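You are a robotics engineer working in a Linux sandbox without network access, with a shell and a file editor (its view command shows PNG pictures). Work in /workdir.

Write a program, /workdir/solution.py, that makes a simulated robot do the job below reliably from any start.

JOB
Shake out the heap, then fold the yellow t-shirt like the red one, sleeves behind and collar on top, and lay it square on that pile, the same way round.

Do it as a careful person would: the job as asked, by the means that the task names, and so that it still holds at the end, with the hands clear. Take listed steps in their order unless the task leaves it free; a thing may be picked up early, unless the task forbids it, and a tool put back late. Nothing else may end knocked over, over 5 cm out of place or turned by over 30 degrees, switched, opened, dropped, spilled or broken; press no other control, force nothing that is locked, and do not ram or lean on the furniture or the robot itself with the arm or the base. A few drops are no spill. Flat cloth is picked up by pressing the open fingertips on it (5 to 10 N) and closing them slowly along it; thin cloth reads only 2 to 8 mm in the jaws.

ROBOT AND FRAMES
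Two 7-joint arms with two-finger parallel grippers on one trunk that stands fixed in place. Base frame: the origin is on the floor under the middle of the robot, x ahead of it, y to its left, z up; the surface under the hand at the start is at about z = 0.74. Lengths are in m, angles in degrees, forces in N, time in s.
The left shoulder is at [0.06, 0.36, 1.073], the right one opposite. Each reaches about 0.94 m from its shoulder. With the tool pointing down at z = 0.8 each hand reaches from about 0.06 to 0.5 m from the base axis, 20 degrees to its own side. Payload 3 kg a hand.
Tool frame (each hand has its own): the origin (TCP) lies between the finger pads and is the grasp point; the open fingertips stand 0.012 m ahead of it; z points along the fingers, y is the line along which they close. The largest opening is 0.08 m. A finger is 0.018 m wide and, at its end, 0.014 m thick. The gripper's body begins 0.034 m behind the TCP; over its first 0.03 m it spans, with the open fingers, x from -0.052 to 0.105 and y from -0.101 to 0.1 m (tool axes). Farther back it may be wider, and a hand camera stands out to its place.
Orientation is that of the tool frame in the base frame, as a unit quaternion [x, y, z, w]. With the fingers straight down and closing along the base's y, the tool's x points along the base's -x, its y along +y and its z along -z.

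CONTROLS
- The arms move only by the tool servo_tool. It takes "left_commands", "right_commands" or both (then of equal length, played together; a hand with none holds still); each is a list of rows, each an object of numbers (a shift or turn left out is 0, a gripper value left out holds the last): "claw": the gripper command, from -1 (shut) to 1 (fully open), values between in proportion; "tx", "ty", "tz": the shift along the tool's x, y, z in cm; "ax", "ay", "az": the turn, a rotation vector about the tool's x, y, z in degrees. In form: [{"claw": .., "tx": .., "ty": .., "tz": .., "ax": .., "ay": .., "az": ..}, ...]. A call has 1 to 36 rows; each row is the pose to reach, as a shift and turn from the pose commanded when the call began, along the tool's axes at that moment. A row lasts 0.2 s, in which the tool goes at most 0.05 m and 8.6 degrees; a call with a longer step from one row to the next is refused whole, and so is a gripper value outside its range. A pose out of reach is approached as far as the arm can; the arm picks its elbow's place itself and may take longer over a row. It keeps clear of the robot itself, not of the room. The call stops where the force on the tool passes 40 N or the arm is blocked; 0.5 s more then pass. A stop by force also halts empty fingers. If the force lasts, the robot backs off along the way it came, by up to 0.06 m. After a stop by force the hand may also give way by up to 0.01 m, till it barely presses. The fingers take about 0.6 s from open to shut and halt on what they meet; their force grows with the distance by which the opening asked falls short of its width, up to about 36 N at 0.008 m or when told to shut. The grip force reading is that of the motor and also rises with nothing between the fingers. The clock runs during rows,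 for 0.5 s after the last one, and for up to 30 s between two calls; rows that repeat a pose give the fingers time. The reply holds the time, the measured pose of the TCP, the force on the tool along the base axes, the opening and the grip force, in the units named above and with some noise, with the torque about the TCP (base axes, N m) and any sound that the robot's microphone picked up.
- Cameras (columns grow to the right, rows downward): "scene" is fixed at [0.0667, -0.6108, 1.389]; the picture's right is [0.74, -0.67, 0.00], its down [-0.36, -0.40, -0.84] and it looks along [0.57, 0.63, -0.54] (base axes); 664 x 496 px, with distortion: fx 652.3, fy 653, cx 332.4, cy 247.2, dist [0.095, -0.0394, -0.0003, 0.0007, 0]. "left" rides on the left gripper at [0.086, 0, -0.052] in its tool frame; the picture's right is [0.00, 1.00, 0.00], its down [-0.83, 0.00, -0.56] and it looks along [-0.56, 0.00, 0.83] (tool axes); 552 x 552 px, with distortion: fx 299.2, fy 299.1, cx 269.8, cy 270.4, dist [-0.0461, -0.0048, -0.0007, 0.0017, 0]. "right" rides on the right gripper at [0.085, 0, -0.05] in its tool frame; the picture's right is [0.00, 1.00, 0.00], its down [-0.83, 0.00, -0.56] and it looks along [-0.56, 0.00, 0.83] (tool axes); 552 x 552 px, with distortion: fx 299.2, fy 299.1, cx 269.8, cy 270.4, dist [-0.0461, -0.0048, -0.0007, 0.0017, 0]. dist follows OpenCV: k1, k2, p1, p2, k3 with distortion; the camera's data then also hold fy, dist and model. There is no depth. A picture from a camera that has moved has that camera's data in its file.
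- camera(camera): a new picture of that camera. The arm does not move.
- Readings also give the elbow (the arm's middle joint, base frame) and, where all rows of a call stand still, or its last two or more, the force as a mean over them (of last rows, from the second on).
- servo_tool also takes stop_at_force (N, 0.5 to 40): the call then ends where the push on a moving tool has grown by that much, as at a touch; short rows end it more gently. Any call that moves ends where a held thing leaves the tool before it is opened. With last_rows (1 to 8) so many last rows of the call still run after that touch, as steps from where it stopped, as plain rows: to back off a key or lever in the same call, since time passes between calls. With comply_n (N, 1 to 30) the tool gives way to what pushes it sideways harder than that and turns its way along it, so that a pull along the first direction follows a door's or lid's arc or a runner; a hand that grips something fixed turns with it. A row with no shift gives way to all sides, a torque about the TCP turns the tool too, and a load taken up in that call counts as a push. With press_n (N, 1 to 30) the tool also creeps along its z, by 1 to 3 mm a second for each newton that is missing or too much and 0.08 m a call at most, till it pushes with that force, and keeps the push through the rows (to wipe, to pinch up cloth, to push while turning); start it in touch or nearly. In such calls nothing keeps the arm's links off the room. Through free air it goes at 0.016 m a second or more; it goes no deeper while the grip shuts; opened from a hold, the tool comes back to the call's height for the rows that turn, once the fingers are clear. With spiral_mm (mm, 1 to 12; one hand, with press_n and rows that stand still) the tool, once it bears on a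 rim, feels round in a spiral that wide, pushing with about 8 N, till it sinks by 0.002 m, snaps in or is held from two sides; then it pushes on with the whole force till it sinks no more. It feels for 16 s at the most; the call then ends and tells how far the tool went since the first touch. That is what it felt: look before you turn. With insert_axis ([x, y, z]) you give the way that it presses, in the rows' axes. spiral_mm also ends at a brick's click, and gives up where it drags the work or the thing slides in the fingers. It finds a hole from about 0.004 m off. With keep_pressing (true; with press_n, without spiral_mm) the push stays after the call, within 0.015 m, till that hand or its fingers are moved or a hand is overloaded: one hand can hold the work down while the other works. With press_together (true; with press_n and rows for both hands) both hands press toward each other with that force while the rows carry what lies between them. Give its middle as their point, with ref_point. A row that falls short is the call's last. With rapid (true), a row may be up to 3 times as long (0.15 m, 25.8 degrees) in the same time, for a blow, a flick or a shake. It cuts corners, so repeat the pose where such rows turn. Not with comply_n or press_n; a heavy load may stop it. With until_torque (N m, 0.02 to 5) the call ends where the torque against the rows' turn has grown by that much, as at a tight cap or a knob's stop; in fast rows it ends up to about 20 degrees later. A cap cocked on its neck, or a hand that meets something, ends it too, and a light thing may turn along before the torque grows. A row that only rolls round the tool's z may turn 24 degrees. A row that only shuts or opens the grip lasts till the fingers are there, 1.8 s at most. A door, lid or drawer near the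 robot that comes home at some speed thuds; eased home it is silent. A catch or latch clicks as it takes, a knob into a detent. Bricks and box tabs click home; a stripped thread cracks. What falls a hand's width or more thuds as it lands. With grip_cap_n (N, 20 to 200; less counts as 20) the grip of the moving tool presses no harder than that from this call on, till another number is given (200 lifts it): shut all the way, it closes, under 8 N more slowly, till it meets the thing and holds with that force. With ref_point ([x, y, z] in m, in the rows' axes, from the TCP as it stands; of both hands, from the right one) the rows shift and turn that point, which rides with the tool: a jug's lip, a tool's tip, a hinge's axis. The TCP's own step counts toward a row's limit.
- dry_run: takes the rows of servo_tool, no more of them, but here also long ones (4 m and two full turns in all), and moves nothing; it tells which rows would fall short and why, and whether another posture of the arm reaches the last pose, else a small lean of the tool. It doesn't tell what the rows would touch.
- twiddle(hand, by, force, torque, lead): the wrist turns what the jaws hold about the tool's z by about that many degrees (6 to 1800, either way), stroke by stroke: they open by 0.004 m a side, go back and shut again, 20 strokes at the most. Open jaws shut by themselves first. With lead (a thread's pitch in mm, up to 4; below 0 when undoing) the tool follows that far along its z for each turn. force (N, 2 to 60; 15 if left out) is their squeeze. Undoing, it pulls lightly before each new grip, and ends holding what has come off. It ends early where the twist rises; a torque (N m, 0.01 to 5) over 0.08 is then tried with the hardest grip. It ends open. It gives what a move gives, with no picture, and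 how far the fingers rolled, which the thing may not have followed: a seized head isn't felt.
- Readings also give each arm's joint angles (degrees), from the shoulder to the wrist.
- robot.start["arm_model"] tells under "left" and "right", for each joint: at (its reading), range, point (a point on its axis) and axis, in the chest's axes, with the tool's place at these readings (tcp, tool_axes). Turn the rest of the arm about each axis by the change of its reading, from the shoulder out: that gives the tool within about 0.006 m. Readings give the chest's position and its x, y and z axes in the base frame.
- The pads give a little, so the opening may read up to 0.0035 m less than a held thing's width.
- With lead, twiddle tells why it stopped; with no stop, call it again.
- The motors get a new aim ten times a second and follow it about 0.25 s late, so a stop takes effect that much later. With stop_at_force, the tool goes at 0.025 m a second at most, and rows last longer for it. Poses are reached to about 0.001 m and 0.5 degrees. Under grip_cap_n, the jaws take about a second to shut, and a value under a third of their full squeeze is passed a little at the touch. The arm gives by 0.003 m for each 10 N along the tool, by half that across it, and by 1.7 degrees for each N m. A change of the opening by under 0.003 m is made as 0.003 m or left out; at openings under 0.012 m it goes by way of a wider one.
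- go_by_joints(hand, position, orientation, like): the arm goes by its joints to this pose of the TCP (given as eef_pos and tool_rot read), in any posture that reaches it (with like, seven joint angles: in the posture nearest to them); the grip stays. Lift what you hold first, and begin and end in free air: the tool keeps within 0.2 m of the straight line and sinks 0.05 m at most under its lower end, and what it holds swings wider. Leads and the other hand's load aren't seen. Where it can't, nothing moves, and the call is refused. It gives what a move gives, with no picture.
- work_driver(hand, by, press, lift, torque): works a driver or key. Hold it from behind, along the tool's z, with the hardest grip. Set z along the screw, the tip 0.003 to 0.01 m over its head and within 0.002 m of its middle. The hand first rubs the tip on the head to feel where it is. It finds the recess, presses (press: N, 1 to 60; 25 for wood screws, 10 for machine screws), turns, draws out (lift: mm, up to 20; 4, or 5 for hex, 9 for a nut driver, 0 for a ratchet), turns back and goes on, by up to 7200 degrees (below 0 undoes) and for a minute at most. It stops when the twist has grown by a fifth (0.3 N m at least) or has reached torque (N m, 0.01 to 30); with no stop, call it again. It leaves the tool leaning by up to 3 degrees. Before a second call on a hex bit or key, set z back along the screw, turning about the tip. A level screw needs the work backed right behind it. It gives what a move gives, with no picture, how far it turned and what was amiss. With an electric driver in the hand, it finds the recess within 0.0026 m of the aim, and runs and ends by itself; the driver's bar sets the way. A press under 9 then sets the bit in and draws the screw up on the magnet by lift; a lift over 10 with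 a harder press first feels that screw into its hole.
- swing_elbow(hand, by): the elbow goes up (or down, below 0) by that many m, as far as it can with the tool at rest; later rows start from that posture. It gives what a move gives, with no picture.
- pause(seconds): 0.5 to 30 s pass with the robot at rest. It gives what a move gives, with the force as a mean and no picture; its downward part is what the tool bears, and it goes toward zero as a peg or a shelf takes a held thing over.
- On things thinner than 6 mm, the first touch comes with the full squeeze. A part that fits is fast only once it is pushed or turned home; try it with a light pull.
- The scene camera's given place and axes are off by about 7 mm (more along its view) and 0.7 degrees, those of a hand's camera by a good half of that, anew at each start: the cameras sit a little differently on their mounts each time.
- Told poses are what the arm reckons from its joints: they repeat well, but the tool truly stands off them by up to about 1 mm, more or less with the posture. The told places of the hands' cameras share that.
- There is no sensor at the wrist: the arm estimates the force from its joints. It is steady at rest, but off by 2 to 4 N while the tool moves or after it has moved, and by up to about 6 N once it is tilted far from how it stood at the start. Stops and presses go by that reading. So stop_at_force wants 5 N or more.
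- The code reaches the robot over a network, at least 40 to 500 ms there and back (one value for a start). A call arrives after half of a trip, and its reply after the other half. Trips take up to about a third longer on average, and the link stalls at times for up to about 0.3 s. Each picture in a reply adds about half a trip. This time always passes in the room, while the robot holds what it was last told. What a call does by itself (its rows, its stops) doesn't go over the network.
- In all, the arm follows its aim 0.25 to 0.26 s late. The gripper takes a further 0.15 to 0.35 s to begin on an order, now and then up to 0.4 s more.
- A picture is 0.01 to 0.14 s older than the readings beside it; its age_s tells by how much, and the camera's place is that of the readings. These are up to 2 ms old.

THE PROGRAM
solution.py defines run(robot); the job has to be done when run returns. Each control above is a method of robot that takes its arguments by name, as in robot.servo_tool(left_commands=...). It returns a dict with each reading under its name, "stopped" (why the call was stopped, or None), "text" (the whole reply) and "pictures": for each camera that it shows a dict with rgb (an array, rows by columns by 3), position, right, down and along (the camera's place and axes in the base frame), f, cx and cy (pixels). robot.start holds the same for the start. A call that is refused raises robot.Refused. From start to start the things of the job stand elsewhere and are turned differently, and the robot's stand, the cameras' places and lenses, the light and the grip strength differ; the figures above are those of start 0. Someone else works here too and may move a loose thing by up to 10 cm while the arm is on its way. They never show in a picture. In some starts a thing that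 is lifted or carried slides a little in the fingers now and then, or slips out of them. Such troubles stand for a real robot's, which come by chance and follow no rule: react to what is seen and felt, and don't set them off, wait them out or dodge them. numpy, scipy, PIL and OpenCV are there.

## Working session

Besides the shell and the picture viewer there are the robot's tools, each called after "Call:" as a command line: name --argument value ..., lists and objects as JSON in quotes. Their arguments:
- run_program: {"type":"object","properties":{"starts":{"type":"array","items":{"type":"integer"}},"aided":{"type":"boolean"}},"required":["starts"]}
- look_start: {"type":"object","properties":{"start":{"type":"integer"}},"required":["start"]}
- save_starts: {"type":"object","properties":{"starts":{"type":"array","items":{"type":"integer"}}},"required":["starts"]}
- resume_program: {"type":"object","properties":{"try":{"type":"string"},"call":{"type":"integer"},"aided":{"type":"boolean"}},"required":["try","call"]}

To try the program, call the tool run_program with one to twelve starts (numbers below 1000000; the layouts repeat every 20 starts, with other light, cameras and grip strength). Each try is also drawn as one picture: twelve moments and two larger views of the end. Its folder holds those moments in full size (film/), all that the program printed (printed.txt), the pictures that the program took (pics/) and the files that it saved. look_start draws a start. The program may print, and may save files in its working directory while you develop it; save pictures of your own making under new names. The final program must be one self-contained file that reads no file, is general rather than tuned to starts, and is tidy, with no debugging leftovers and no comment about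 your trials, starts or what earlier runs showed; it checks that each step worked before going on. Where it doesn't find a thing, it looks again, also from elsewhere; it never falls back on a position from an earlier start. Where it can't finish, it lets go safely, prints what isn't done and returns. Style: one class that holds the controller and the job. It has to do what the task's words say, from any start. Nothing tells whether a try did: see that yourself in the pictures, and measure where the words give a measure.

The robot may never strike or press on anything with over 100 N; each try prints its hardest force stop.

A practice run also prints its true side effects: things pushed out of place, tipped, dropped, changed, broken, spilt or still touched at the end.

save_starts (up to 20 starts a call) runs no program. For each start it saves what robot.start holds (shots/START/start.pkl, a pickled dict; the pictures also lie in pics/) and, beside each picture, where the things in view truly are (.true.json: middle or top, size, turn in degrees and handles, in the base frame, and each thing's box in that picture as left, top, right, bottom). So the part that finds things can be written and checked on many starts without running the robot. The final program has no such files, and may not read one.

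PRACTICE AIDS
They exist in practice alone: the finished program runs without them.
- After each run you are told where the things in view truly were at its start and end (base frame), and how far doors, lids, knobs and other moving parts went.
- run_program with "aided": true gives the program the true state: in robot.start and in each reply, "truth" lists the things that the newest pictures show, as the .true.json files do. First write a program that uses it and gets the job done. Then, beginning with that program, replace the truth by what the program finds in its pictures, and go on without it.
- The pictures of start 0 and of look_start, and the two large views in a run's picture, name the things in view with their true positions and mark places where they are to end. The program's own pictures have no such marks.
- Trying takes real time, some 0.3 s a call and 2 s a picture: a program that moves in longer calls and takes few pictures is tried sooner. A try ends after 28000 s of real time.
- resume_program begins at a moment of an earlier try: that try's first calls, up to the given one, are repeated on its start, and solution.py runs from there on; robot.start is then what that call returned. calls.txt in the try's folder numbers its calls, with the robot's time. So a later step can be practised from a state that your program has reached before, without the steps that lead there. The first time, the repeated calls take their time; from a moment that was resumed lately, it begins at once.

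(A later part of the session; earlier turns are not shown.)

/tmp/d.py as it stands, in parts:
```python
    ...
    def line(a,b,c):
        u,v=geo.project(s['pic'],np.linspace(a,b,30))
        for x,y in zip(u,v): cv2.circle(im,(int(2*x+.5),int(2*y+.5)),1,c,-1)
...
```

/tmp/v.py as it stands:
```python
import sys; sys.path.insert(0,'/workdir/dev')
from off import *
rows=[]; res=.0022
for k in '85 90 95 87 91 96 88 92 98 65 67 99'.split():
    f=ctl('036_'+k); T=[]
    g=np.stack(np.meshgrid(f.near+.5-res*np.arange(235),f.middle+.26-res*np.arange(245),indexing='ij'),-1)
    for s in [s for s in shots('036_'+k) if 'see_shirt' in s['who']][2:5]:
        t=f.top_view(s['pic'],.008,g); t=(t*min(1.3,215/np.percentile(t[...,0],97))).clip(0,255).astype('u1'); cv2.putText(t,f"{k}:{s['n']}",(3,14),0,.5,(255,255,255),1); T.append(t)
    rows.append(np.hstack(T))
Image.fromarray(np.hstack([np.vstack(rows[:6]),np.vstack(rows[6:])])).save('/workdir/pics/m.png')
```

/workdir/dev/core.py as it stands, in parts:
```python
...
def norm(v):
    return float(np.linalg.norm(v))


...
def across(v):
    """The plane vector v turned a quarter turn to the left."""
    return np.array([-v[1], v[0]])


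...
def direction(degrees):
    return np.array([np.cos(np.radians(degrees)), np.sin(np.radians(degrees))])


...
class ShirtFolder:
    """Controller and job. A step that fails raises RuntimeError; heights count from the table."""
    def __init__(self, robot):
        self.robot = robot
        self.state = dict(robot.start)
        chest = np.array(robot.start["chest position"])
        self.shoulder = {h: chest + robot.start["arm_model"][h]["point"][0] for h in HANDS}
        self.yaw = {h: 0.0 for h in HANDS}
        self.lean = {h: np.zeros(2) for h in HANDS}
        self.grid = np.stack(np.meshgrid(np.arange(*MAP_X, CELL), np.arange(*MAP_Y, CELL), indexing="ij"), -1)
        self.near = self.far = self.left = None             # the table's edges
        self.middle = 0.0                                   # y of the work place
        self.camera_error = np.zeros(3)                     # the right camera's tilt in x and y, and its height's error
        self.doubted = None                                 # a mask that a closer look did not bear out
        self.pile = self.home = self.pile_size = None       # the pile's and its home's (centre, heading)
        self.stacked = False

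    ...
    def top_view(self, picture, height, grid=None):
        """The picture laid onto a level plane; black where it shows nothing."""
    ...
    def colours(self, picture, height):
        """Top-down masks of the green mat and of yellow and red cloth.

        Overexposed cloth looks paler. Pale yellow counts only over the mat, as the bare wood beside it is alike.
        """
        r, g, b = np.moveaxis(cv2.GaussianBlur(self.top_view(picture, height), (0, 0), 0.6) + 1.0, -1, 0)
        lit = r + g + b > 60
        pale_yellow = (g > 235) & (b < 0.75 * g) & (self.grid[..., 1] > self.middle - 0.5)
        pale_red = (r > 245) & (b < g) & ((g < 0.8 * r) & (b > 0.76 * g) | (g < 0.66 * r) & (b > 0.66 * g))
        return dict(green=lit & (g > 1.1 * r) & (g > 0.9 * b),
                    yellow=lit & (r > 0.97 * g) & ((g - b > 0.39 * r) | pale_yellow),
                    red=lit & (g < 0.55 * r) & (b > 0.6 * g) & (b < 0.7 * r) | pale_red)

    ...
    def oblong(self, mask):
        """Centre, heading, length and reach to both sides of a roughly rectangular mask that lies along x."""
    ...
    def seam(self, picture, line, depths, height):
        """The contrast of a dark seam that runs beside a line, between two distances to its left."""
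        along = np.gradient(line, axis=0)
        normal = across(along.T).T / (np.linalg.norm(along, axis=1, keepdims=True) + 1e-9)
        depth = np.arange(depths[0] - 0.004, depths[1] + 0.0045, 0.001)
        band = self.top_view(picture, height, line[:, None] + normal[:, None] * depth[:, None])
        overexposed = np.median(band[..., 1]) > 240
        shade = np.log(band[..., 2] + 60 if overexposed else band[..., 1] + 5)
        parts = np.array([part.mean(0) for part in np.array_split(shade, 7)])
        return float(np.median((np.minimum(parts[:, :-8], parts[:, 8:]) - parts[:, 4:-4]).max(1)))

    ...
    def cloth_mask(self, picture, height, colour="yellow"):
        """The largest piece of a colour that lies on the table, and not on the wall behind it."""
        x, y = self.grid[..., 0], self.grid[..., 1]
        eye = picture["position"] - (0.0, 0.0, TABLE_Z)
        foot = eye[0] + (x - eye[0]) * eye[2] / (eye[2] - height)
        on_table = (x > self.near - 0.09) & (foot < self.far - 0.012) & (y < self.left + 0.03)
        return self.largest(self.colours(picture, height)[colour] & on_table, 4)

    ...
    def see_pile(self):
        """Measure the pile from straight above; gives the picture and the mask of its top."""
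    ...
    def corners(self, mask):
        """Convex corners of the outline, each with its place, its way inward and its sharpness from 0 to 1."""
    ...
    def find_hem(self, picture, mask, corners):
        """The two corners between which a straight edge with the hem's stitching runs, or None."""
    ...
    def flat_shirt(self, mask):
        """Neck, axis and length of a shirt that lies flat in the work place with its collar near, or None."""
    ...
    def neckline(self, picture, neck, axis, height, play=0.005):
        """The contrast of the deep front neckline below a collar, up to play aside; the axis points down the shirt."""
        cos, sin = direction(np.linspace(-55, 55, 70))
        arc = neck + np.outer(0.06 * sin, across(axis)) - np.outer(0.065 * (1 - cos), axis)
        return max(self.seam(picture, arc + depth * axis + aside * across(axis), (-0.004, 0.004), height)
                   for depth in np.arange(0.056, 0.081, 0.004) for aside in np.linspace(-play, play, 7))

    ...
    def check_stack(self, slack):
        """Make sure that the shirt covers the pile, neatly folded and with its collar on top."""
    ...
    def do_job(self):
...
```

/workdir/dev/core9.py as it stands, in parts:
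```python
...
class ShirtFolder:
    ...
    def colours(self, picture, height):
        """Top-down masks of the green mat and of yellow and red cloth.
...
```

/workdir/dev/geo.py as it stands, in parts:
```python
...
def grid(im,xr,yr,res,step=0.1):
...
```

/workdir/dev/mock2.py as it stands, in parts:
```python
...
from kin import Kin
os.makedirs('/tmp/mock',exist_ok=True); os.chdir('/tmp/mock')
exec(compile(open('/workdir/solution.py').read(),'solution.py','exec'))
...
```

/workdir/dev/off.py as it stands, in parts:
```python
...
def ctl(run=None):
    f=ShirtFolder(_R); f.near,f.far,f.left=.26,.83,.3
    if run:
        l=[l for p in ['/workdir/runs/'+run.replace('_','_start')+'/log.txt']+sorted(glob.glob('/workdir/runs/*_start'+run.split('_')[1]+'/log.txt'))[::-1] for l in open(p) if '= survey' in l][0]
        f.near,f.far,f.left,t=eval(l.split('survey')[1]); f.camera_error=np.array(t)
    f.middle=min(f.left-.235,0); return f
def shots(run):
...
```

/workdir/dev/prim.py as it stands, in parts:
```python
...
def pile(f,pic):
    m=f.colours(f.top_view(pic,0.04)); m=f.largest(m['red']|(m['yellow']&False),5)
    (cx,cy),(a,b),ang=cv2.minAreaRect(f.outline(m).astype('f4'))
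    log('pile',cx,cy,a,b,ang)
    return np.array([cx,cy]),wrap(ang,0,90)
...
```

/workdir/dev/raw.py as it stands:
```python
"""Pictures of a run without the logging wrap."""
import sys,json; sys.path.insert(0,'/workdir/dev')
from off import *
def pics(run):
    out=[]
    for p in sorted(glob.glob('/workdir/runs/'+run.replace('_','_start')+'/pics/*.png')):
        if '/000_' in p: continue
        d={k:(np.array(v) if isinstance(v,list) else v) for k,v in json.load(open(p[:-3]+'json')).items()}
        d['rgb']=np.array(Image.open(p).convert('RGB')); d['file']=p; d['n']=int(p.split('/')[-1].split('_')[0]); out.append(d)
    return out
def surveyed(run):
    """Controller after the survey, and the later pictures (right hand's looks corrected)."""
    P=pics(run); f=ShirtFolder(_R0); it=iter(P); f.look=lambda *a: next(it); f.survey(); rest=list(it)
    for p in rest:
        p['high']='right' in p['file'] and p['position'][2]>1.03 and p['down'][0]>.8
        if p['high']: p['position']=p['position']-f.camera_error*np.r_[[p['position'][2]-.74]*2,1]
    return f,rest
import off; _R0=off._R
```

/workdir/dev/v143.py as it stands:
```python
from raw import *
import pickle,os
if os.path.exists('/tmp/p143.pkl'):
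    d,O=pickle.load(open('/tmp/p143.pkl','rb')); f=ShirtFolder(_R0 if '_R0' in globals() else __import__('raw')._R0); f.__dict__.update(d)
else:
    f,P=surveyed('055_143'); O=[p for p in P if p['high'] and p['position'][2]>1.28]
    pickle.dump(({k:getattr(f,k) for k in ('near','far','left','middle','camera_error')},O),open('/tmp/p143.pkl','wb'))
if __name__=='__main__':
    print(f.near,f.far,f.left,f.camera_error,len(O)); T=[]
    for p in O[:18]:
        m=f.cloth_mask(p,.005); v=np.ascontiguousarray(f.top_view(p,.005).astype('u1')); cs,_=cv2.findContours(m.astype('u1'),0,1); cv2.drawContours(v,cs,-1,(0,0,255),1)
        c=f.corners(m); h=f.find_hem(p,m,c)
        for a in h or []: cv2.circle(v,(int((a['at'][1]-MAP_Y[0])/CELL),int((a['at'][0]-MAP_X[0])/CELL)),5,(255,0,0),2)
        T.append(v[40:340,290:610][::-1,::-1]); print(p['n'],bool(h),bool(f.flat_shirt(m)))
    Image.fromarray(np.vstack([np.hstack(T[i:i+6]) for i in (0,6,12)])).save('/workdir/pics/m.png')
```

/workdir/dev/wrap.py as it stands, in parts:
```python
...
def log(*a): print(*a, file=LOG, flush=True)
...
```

```bash
cd /workdir/dev; cat > w2.py <<'E'
from raw import *
from multiprocessing import Pool
class Probe(ShirtFolder):
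    def seam(self,picture,line,depths,height):
        along=np.gradient(line,axis=0); normal=across(along.T).T/(np.linalg.norm(along,axis=1,keepdims=True)+1e-9)
        depth=np.arange(depths[0]-.004,depths[1]+.0045,.001); band=self.top_view(picture,height,line[:,None]+normal[:,None]*depth[:,None]); r=[]
        for shade in (np.log(band[...,1]+5),np.log(band[...,2]+60)):
            parts=np.array([part.mean(0) for part in np.array_split(shade,7)])
            r.append(float(np.median((np.minimum(parts[:,:-8],parts[:,8:])-parts[:,4:-4]).max(1))))
        self.log.append((np.median(band[...,1]),*r)); return r[0]
def lane(run):
    if run<'042':
        f=ctl(run); P=[s['pic'] for s in shots(run) if 'survey' not in s['who']]
        for p in P: p['high']=p['position'][2]>1.03 and p['down'][0]>.8
    else: f,P=surveyed(run)
    f.__class__=Probe; out=[run]; prev=None
    fmt=lambda x:'G%.0f g%.0f b%.0f'%(x[0],1000*x[1],1000*x[2])
    P=[p for p in P if p['high']]; n=0
    for p in P:
        f.log=[]
        if p['position'][2]>1.28 and n<7:
            n+=1; m=f.cloth_mask(p,.005); f.find_hem(p,m,f.corners(m)); prev=f.flat_shirt(m)
            out+=['hem '+fmt(x) for x in f.log]
        elif p['position'][2]<1.09 and prev:
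            f.neckline(p,prev['neck'],prev['axis'],.005); L=np.array(f.log); out.append('NECK '+fmt(L.max(0)))
    try:
        f.log=[]; p=P[-1]; s=f.oblong(f.cloth_mask(p,.06)); way=direction(s['heading']); f.neckline(p,s['centre']+s['length']/2*way,-way,.064,.015); out.append('END '+fmt(np.max(f.log,0)))
    except Exception as e: pass
    return ' | '.join(out)
def safe(r):
    try: return lane(r)
    except Exception as e: return f'{r} {e!r}'
if __name__=='__main__':
    for l in Pool(2).imap(safe,['026_27','047_137','047_132','027_59','037_104','055_153','036_65','055_157','047_127']): print(l,flush=True)
E
timeout 150 python w2.py
```

```text
026_27 | hem G214 g7 b13 | hem G203 g98 b95 | hem G225 g8 b50 | hem G210 g21 b17 | NECK G253 g89 b60 | hem G234 g-2 b3 | hem G212 g12 b48 | hem G232 g7 b3 | hem G230 g35 b37 | hem G227 g10 b9 | NECK G231 g10 b13 | hem G215 g33 b36 | hem G208 g9 b8 | END G213 g42 b43
047_137 | hem G216 g105 b112 | hem G218 g107 b111 | hem G226 g7 b67 | hem G215 g22 b23 | hem G225 g4 b9 | NECK G234 g13 b15 | hem G242 g6 b68 | hem G240 g6 b11 | END G240 g109 b81
047_132 | hem G203 g105 b112 | hem G228 g30 b87 | NECK G220 g105 b78 | hem G187 g59 b90 | hem G207 g-1 b7 | hem G207 g2 b29 | NECK G234 g10 b12 | hem G212 g2 b21 | END G206 g124 b99
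027_59 | hem G187 g86 b82 | hem G192 g15 b11 | hem G216 g-3 b3 | hem G198 g23 b16 | NECK G232 g85 b63 | hem G190 g2 b1 | hem G198 g1 b4 | hem G196 g6 b8 | hem G188 g5 b6 | hem G204 g37 b93 | hem G205 g22 b27 | hem G206 g5 b9 | hem G200 g2 b4 | hem G210 g35 b36 | hem G216 g-0 b7 | hem G210 g20 b22 | NECK G208 g12 b10 | hem G205 g37 b41 | hem G193 g3 b4 | hem G201 g26 b17 | hem G212 g2 b8 | END G225 g108 b97
037_104 | hem G195 g3 b4 | hem G193 g90 b92 | hem G202 g85 b93 | hem G198 g7 b13 | hem G189 g24 b20 | NECK G235 g8 b10 | hem G209 g75 b80 | hem G190 g20 b14 | END G203 g98 b79
055_153 | hem G185 g9 b14 | hem G184 g132 b138 | hem G183 g21 b13 | hem G195 g122 b137 | hem G189 g13 b14 | NECK G232 g12 b10 | hem G183 g14 b15 | hem G200 g131 b154 | hem G194 g7 b4 | END G198 g96 b73
036_65 | hem G203 g105 b104 | hem G199 g18 b76 | hem G195 g16 b19 | NECK G216 g62 b46 | hem G172 g71 b73 | hem G192 g10 b9 | hem G187 g-3 b7 | hem G198 g6 b38 | hem G202 g77 b106 | hem G213 g18 b20 | hem G206 g6 b15 | END G214 g60 b41
055_157 | hem G196 g114 b136 | hem G225 g102 b141 | hem G205 g20 b25 | NECK G220 g11 b15 | hem G207 g95 b124 | hem G203 g13 b18 | hem G185 g6 b13 | hem G188 g26 b26 | hem G196 g7 b7 | END G203 g125 b110
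047_127 | hem G180 g79 b71 | hem G183 g59 b73 | hem G179 g31 b20 | NECK G214 g101 b78 | hem G186 g8 b8 | hem G171 g13 b16 | hem G190 g-2 b4 | hem G198 g18 b15 | hem G198 g56 b58 | NECK G211 g12 b11 | hem G184 g19 b17 | hem G191 g72 b74 | END G212 g88 b82
```

```bash
cd /workdir/dev; python - <<'E'
s=open('core9.py').read()
old='''        overexposed = np.median(band[..., 1]) > 240
        shade = np.log(band[..., 2] + 60 if overexposed else band[..., 1] + 5)
'''
new='''        overexposed = np.median(band[..., 1]) > 253         # only blue is left to show a seam, and faintly
        shade = 3.5 * np.log(band[..., 2] + 60) if overexposed else np.log(band[..., 1] + 5)
'''
assert old in s
s=s.replace(old,new); open('core.py','w').write(s); open('core10.py','w').write(s)
open('../solution.py','w').write(s+'''

class _Limited:
    def __init__(self, robot):
        self._robot = robot

    def __getattr__(self, name):
        item = getattr(self._robot, name)
        if name in ("start", "Refused"):
            return item

        def call(**arguments):
            reply = item(**arguments)
            if reply.get("time", 0) > 400:
                raise KeyError("practice time limit")
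            return reply
        return call


class _Probe(ShirtFolder):
    def neckline(self, *a):
        value = super().neckline(*a)
        print("neckline", round(value, 3), "at", self.state["time"])
        return value


def run(robot):
    _Probe(_Limited(robot)).do_job()
''')
E
grep -n "time" wrap.py | head -5
timeout 100 python - <<'E'
from v143 import *
O.sort(key=lambda p:p['n'])
print([(p['n'],int(bool(f.find_hem(p,m,f.corners(m))))) for p in O[:24] for m in [f.cloth_mask(p,.005)]])
import raw; print('time' in raw._R0.start, raw._R0.start.get('time'))
E
cd ..; python -c "import ast;ast.parse(open('solution.py').read())"
```

```text
2:import time, pickle, traceback, inspect
16:        s.r = r; s.start = r.start; s.Refused = r.Refused; s.t0 = time.time(); s.truth = r.start.get('truth'); s.n = 0; s.late = False; s.shots = []
27:            s.late = rep.get('time', 0) > LIMIT
34:            elif 'time' in rep:
36:                log(s.n, '/'.join(who), f"t={rep['time']} r={time.time()-s.t0:.0f}", *[f"{h[0].upper()}{np.round(rep[h+'_eef_pos'],3).tolist()} F{rep[h+'_contact_force']} g{rep[h+'_finger_gap']*1000:.1f} j{rep.get(h+'_joint angles',[0]*7)[0]:.0f},{rep.get(h+'_joint angles',[0]*7)[4]:.0f}".replace(', ', ',') for h in HANDS if name != 'servo_tool' or h + '_commands' in k], ('STOP ' + rep['stopped'][:130]) if rep['stopped'] else '', *odd)
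[(14, 0), (33, 1), (51, 0), (67, 1), (82, 0), (97, 1), (113, 0), (128, 1), (143, 0), (156, 1), (172, 0), (186, 1), (200, 0), (213, 1), (227, 0), (241, 1), (255, 0), (269, 1), (283, 0), (296, 1), (311, 0), (325, 0), (340, 1), (352, 0)]
True 0.0
```

Call:
run_program --starts '[143]' --aided true

```text
start 143: the program crashed; ended at 401 s after 200 calls; force stops 1, the hardest at 40 N; side effects: child tee is still touched; picture: runs/056_start143/film.png
truly, at the start (base frame, m): yellow t-shirt middle [0.48, -0.131, 0.772], its own corners (two of the hem, then the upper outer ends) [[0.401, -0.136, 0.741], [0.473, -0.126, 0.741], [0.529, -0.229, 0.741], [0.425, -0.054, 0.741]], the middle of its top edge [0.564, -0.153, 0.745], 20% lying open; folded red t-shirt middle [0.416, -0.557, 0.771], turned -100.0 degrees; folded blue t-shirt middle [0.426, -0.56, 0.75], turned -103.0 degrees; green washing tub middle [0.727, -0.563, 0.782], turned -89.0 degrees
truly, at the end (base frame, m): yellow t-shirt middle [0.46, -0.007, 0.948], its own corners (two of the hem, then the upper outer ends) [[0.463, 0.167, 1.166], [0.464, -0.165, 1.167], [0.497, -0.169, 0.808], [0.478, 0.179, 0.821]], the middle of its top edge [0.456, -0.016, 0.754], 11% lying open; light switch rocker middle [0.834, 0.1, 1.193], turned to 7.0 degrees (shut -7.0, open 7.0)
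truly, parts that move: light switch rocker turns from -7 (shut) to 7 (open) degrees: 7 at the start, 7 to 7 on the way, 7 at the end
he shirt does not lie square on the pile
Traceback (most recent call last):
  File "solution.py", line 934, in run
    _Probe(_Limited(robot)).do_job()
    ~~~~~~~~~~~~~~~~~~~~~~~~~~~~~~^^
  File "solution.py", line 896, in do_job
    if any(self.succeeds(self.finish, slack) for slack in (0.0, 0.0, 0.003, 0.006, 0.012)):
       ~~~^^^^^^^^^^^^^^^^^^^^^^^^^^^^^^^^^^^^^^^^^^^^^^^^^^^^^^^^^^^^^^^^^^^^^^^^^^^^^^^^
  File "solution.py", line 896, in <genexpr>
    if any(self.succeeds(self.finish, slack) for slack in (0.0, 0.0, 0.003, 0.006, 0.012)):
           ~~~~~~~~~~~~~^^^^^^^^^^^^^^^^^^^^
  File "solution.py", line 888, in succeeds
    step(*arguments)
    ~~~~^^^^^^^^^^^^
  File "solution.py", line 878, in finish
    self.fold_sides(self.lay_flat())
                    ~~~~~~~~~~~~~^^
  File "solution.py", line 643, in lay_flat
    result = self.spread(points, mask, lay)
  File "solution.py", line 549, in spread
    span = self.pull_taut((x, y, 0.43, 90.0), 0.5 if lay == "inward" else 0.305)
  File "solution.py", line 522, in pull_taut
    free = self.carry(HANDS, [station], widest, step=0.01, settle=0, stop_at_force=6)
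  File "solution.py", line 516, in carry
    return self.move({h: [dict(at=self.over((x, y) + SIDE[h] * span / 2 * direction(line), height),
           ~~~~~~~~~^^^^^^^^^^^^^^^^^^^^^^^^^^^^^^^^^^^^^^^^^^^^^^^^^^^^^^^^^^^^^^^^^^^^^^^^^^^^^^^
  File "solution.py", line 142, in move
    return all(self.play(hands, rows[first:first + 36], options) for first in range(0, len(rows), 36))
  File "solution.py", line 142, in <genexpr>
    return all(self.play(hands, rows[first:first + 36], options) for first in range(0, len(rows), 36))
               ~~~~~~~~~^^^^^^^^^^^^^^^^^^^^^^^^^^^^^^^^^^^^^^^^
  File "solution.py", line 161, in play
    reply = self.robot.servo_tool(**commands, **options)
  File "solution.py", line 921, in call
    raise KeyError("practice time limit")
KeyError: 'practice time limit'
```

```bash
cd /workdir; cp dev/core9.py solution.py; grep -v '^ ' runs/056_start143/printed.txt | head -20; cd dev; timeout 100 python - <<'E'
from raw import *
f,P=surveyed('056_143'); P.sort(key=lambda p:p['n']); H=[p for p in P if p['high']]
print([(p['n'],round(p['position'][2],2)) for p in H])
L=[p for p in H if 1.15<p['position'][2]<1.2][-6:]; T=[]
for p in L:
    v=np.ascontiguousarray(f.top_view(p,.06).astype('u1'))
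    for m,c in ((f.cloth_mask(p,.06),(0,0,255)),(f.colours(p,.06)['red'],(0,0,0))):
        cs,_=cv2.findContours(m.astype('u1'),0,1); cv2.drawContours(v,cs,-1,c,1)
    T.append(cv2.resize(v[20:320,130:600][::-1,::-1],None,fx=1.3,fy=1.3)); print(p['n'])
Image.fromarray(np.vstack([np.hstack(T[:3]),np.hstack(T[3:6])])).save('/workdir/pics/m.png')
E
```

```text
neckline 0.013 at 82.3
neckline 0.151 at 255.0
Trouble: the shirt does not lie square on the pile
Traceback (most recent call last):
KeyError: 'practice time limit'
[(9, np.float64(1.18)), (12, np.float64(1.18)), (14, np.float64(1.31)), (33, np.float64(1.31)), (51, np.float64(1.31)), (53, np.float64(1.08)), (58, np.float64(1.31)), (76, np.float64(1.31)), (94, np.float64(1.31)), (96, np.float64(1.31)), (109, np.float64(1.31)), (114, np.float64(1.18)), (124, np.float64(1.18)), (132, np.float64(1.18)), (141, np.float64(1.18)), (143, np.float64(1.31)), (157, np.float64(1.18)), (162, np.float64(1.18)), (171, np.float64(1.18)), (173, np.float64(1.18)), (175, np.float64(1.18)), (185, np.float64(1.18)), (188, np.float64(1.31)), (202, np.float64(1.31)), (215, np.float64(1.31)), (230, np.float64(1.31))]
157
162
171
173
175
185
```

View /workdir/pics/m.png

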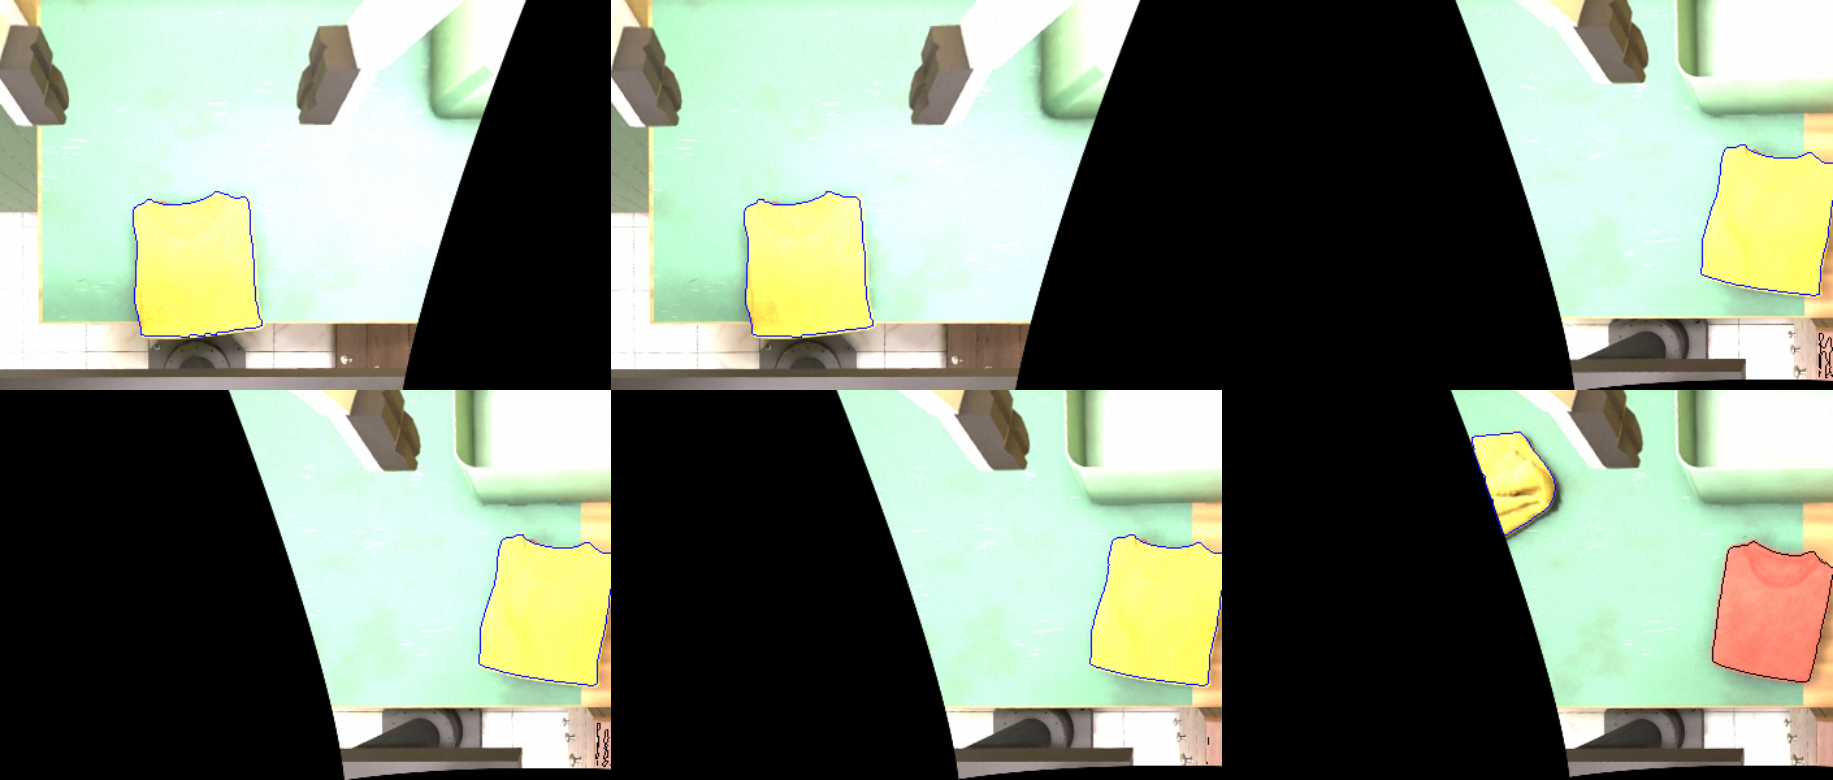

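View /workdir/runs/056_start143/film.png

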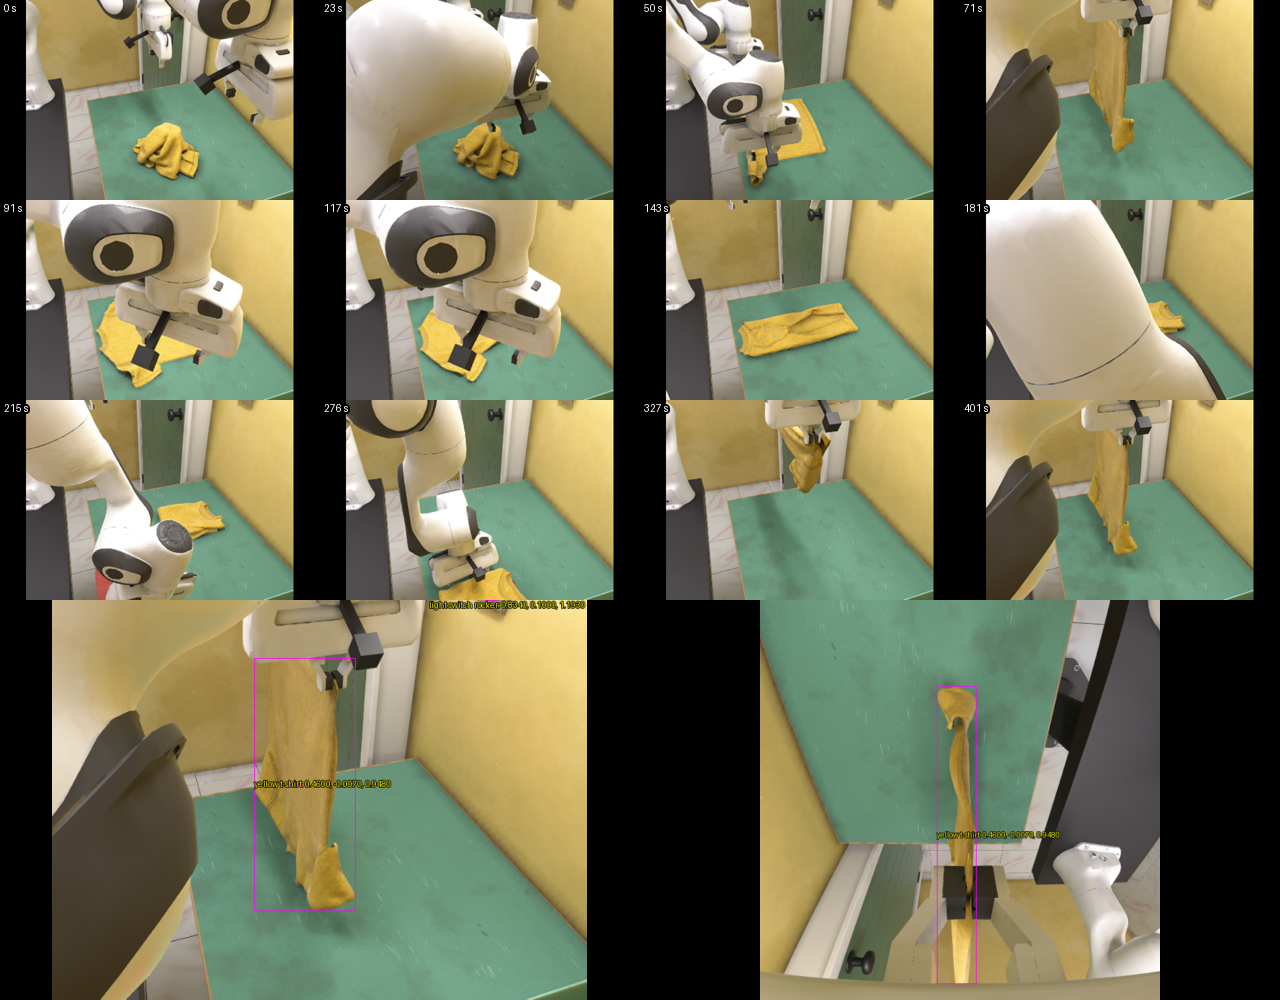

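```bash
cd /workdir/dev; timeout 100 python - <<'E'
from raw import *
f,P=surveyed('056_143'); P.sort(key=lambda p:p['n']); q=lambda a:np.percentile(a,[0,.5,5,50,95,99.5,100]).round(2)
x,y=f.grid[...,0],f.grid[...,1]
for p in P:
    if p['n'] in (9,12,114,124,132,141,143,171,173,185) and 'right' in p['file']:
        r,g,b=np.moveaxis(cv2.GaussianBlur(f.top_view(p,.042),(0,0),.6)+1,-1,0); red=f.colours(p,.042)['red']
        cab=red&(x<f.near-.01)&(y<-.45)&(r>245); pile=cv2.erode(f.cloth_mask(p,.042,'red').astype('u1'),np.ones((3,3),'u1'))>0
        print(p['n'])
        if cab.sum()>5: print('   cabinet',cab.sum(),'g/r',q((g/r)[cab]),'b/g',q((b/g)[cab]))
        if pile.sum()>3000: print('   pile',pile.sum(),'g/r',q((g/r)[pile]),'b/g',q((b/g)[pile]))
E
```

```text
9
   pile 8215 g/r [0.47 0.49 0.51 0.55 0.64 0.68 0.73] b/g [0.76 0.8  0.8  0.83 0.85 0.88 0.92]
12
   cabinet 8 g/r [0.77 0.77 0.77 0.78 0.8  0.8  0.8 ] b/g [0.88 0.88 0.89 0.9  0.9  0.9  0.9 ]
   pile 8204 g/r [0.51 0.53 0.55 0.61 0.68 0.72 0.78] b/g [0.77 0.82 0.83 0.85 0.86 0.88 0.96]
114
   cabinet 188 g/r [0.75 0.75 0.76 0.77 0.79 0.8  0.8 ] b/g [0.88 0.88 0.89 0.9  0.91 0.91 0.92]
   pile 8204 g/r [0.53 0.55 0.57 0.63 0.7  0.73 0.8 ] b/g [0.77 0.82 0.83 0.85 0.86 0.87 0.94]
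124
   pile 8084 g/r [0.49 0.5  0.52 0.67 0.76 0.78 0.8 ] b/g [0.81 0.82 0.83 0.86 0.87 0.88 0.89]
132
   pile 8185 g/r [0.47 0.49 0.51 0.63 0.72 0.74 0.77] b/g [0.8  0.81 0.82 0.85 0.87 0.88 0.89]
141
   pile 8032 g/r [0.51 0.53 0.55 0.69 0.77 0.79 0.81] b/g [0.81 0.83 0.84 0.86 0.87 0.88 0.89]
143
   pile 8158 g/r [0.53 0.55 0.57 0.65 0.7  0.72 0.74] b/g [0.83 0.84 0.84 0.85 0.87 0.88 0.91]
171
   cabinet 220 g/r [0.76 0.76 0.76 0.77 0.79 0.8  0.8 ] b/g [0.88 0.88 0.88 0.9  0.91 0.91 0.92]
173
   cabinet 165 g/r [0.75 0.75 0.75 0.77 0.79 0.8  0.8 ] b/g [0.88 0.88 0.88 0.9  0.91 0.91 0.91]
185
   pile 8175 g/r [0.48 0.5  0.52 0.57 0.64 0.67 0.75] b/g [0.76 0.82 0.83 0.84 0.86 0.87 0.88]
```

```bash
cd /workdir/dev; python - <<'E'
s=open('core10.py').read()
def rep(a,b):
    global s
    assert s.count(a)==1,a
    s=s.replace(a,b)
rep('''        self.near = self.far = self.left = None             # the table's edges
        self.middle = 0.0                                   # y of the work place
''','''        self.near, self.far, self.left = 0.0, None, None    # the table's edges
        self.middle = 0.0                                   # y of the work place
''')
rep('''        Overexposed cloth looks paler. Pale yellow counts only over the mat, as the bare wood beside it is alike.
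''','''        Overexposed cloth looks pale, like wood; so pale colours don't count on the bare top and the furniture by it.
''')
rep('''        pale_yellow = (g > 235) & (b < 0.75 * g) & (self.grid[..., 1] > self.middle - 0.5)
        pale_red = (r > 245) & (b < g) & ((g < 0.8 * r) & (b > 0.76 * g) | (g < 0.66 * r) & (b > 0.66 * g))
''','''        x, y = self.grid[..., 0] - self.near, self.grid[..., 1] - self.middle
        pale_yellow = (g > 235) & (b < 0.75 * g) & (y > -0.5)
        pale_red = (r > 245) & (b < g) & ((g < 0.8 * r) & (b > 0.76 * g) | (g < 0.66 * r) & (b > 0.66 * g))
        pale_red &= (x > 0.0) | (y > -0.3)
''')
open('core.py','w').write(s); open('core11.py','w').write(s)
E
diff core9.py core11.py; awk 'length>120' core11.py
cat > eq.py <<'E'
"""core11 against core9 on the recorded pictures, and the last check replayed."""
from raw import *
import core9
from multiprocessing import Pool
def lane(run):
    f,P=surveyed(run); P.sort(key=lambda p:p['n']); o=core9.ShirtFolder.__new__(core9.ShirtFolder); o.__dict__.update(f.__dict__)
    diff=0; seams=[0,0]
    def both(*a):
        v,w=ShirtFolder.seam(f,*a),o.seam(*a); seams[0]+=1; seams[1]+=v!=w; return v
    f.seam=both; prev=None
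    for p in P:
        a,b=f.colours(p,.042),o.colours(p,.042); diff+=sum(int((a[k]^b[k]).sum()) for k in a)
        if p['high'] and p['position'][2]>1.28:
            m=f.cloth_mask(p,.005); f.find_hem(p,m,f.corners(m)); prev=f.flat_shirt(m)
        elif p['high'] and p['position'][2]<1.09 and prev: f.neckline(p,prev['neck'],prev['axis'],.005)
    it=iter([p for p in P if p['high']]); f.look=lambda *a:next(it); f.see_pile()
    last=[p for p in P if p['n']==173][0] if run.startswith('056') else P[-1]; f.look=lambda *a:last
    try: f.check_stack(.004); end='accepted'
    except RuntimeError as e: end=str(e)
    return run,len(P),'cells differing',diff,'seams/differing',seams,end
if __name__=='__main__':
    for r in Pool(2).imap(lane,['056_143']+[f'055_{k}' for k in (145,*range(148,158))]): print(*r,flush=True)
E
timeout 400 python eq.py
```

```text
64c64
<         self.near = self.far = self.left = None             # the table's edges
---
>         self.near, self.far, self.left = 0.0, None, None    # the table's edges
240c240
<         Overexposed cloth looks paler. Pale yellow counts only over the mat, as the bare wood beside it is alike.
---
>         Overexposed cloth looks pale, like wood; so pale colours don't count on the bare top and the furniture by it.
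244c244,245
<         pale_yellow = (g > 235) & (b < 0.75 * g) & (self.grid[..., 1] > self.middle - 0.5)
---
>         x, y = self.grid[..., 0] - self.near, self.grid[..., 1] - self.middle
>         pale_yellow = (g > 235) & (b < 0.75 * g) & (y > -0.5)
245a247
>         pale_red &= (x > 0.0) | (y > -0.3)
296,297c298,299
<         overexposed = np.median(band[..., 1]) > 240
<         shade = np.log(band[..., 2] + 60 if overexposed else band[..., 1] + 5)
---
>         overexposed = np.median(band[..., 1]) > 253         # only blue is left to show a seam, and faintly
>         shade = 3.5 * np.log(band[..., 2] + 60) if overexposed else np.log(band[..., 1] + 5)
056_143 45 cells differing 588 seams/differing [103, 103] accepted
055_145 35 cells differing 0 seams/differing [156, 0] accepted
055_148 35 cells differing 0 seams/differing [155, 0] accepted
055_149 30 cells differing 0 seams/differing [101, 0] accepted
055_150 34 cells differing 0 seams/differing [156, 0] accepted
055_151 35 cells differing 0 seams/differing [160, 0] accepted
055_152 34 cells differing 0 seams/differing [157, 0] accepted
055_153 66 cells differing 0 seams/differing [217, 0] accepted
055_154 30 cells differing 0 seams/differing [103, 0] accepted
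055_155 35 cells differing 0 seams/differing [155, 0] accepted
055_156 34 cells differing 0 seams/differing [155, 0] accepted
055_157 29 cells differing 0 seams/differing [106, 0] accepted
```

```bash
cd /workdir; cat dev/b.sh; echo "" | bash dev/b.sh; timeout 300 python dev/mock2.py 0.26 0.27 -0.55 2>&1 | tail -4 | cut -c1-250; cp dev/core11.py solution.py; cmp solution.py dev/core11.py && python -c "
import runpy; g=runpy.run_path('solution.py'); print([k for k,v in g.items() if isinstance(v,type) and v.__module__=='<run_path>'], callable(g['run']))"; grep -n -i -E "open\(|truth|debug|trial[s]? |start [0-9]|pickle|imwrite" solution.py; wc -l solution.py; awk 'length>120' solution.py; tail -5 solution.py
```

```text
#!/bin/bash
cat /workdir/dev/core.py /workdir/dev/wrap.py - > /workdir/solution.py
Not done: the yellow t-shirt does not lie neatly folded on the pile.
Trouble: the shirt lies badly on the pile
Not done: the pile may not stand where it stood.
stage 30 time 656.9000000000088 least clearance 0.06353298462955255
['ShirtFolder'] True
97:            trial = np.asarray(lean) + extra * out
908 solution.py
        self.move({h: [dict(at=self.place(h) + [0, 0, 0.03]), self.rest(h)] for h in HANDS})


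def run(robot):
    ShirtFolder(robot).do_job()
```

```bash
cd /workdir; for v in 9 11; do cat dev/core$v.py dev/wrap.py > /tmp/s$v.py; sed "s#/workdir/solution.py#/tmp/s$v.py#; s#/tmp/mock#/tmp/mock$v#g" dev/mock2.py > /tmp/mock2_$v.py; (timeout 250 python /tmp/mock2_$v.py 0.26 0.27 -0.55 > /tmp/out$v.txt 2>&1 &) ; done; sleep 45; for v in 9 11; do echo == $v; grep -E "Trouble|one:|stage" /tmp/out$v.txt | cut -c1-200; done; diff <(sed -E 's/ r=[0-9]+//' /tmp/mock9/log.txt) <(sed -E 's/ r=[0-9]+//' /tmp/mock11/log.txt) | head -5; wc -l /tmp/mock9/log.txt /tmp/mock11/log.txt
```

```text
== 9
Trouble: the collar does not show in the middle
Trouble: the shirt lies badly on the pile
Trouble: the shirt lies badly on the pile
Trouble: the shirt lies badly on the pile
Trouble: the shirt lies badly on the pile
Not done: the yellow t-shirt does not lie neatly folded on the pile.
Trouble: the shirt lies badly on the pile
Not done: the pile may not stand where it stood.
stage 30 time 656.9000000000088 least clearance 0.06353298462955255
== 11
Trouble: the collar does not show in the middle
Trouble: the shirt lies badly on the pile
Trouble: the shirt lies badly on the pile
Trouble: the shirt lies badly on the pile
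Trouble: the shirt lies badly on the pile
Not done: the yellow t-shirt does not lie neatly folded on the pile.
Trouble: the shirt lies badly on the pile
Not done: the pile may not stand where it stood.
stage 30 time 656.9000000000088 least clearance 0.06353298462955255
  350 /tmp/mock9/log.txt
  350 /tmp/mock11/log.txt
  700 total
```

```bash
cd /workdir; cmp solution.py dev/core11.py && echo final file in place; grep -c "_Limited\|_Probe" solution.py
```

```text
final file in place
0
```

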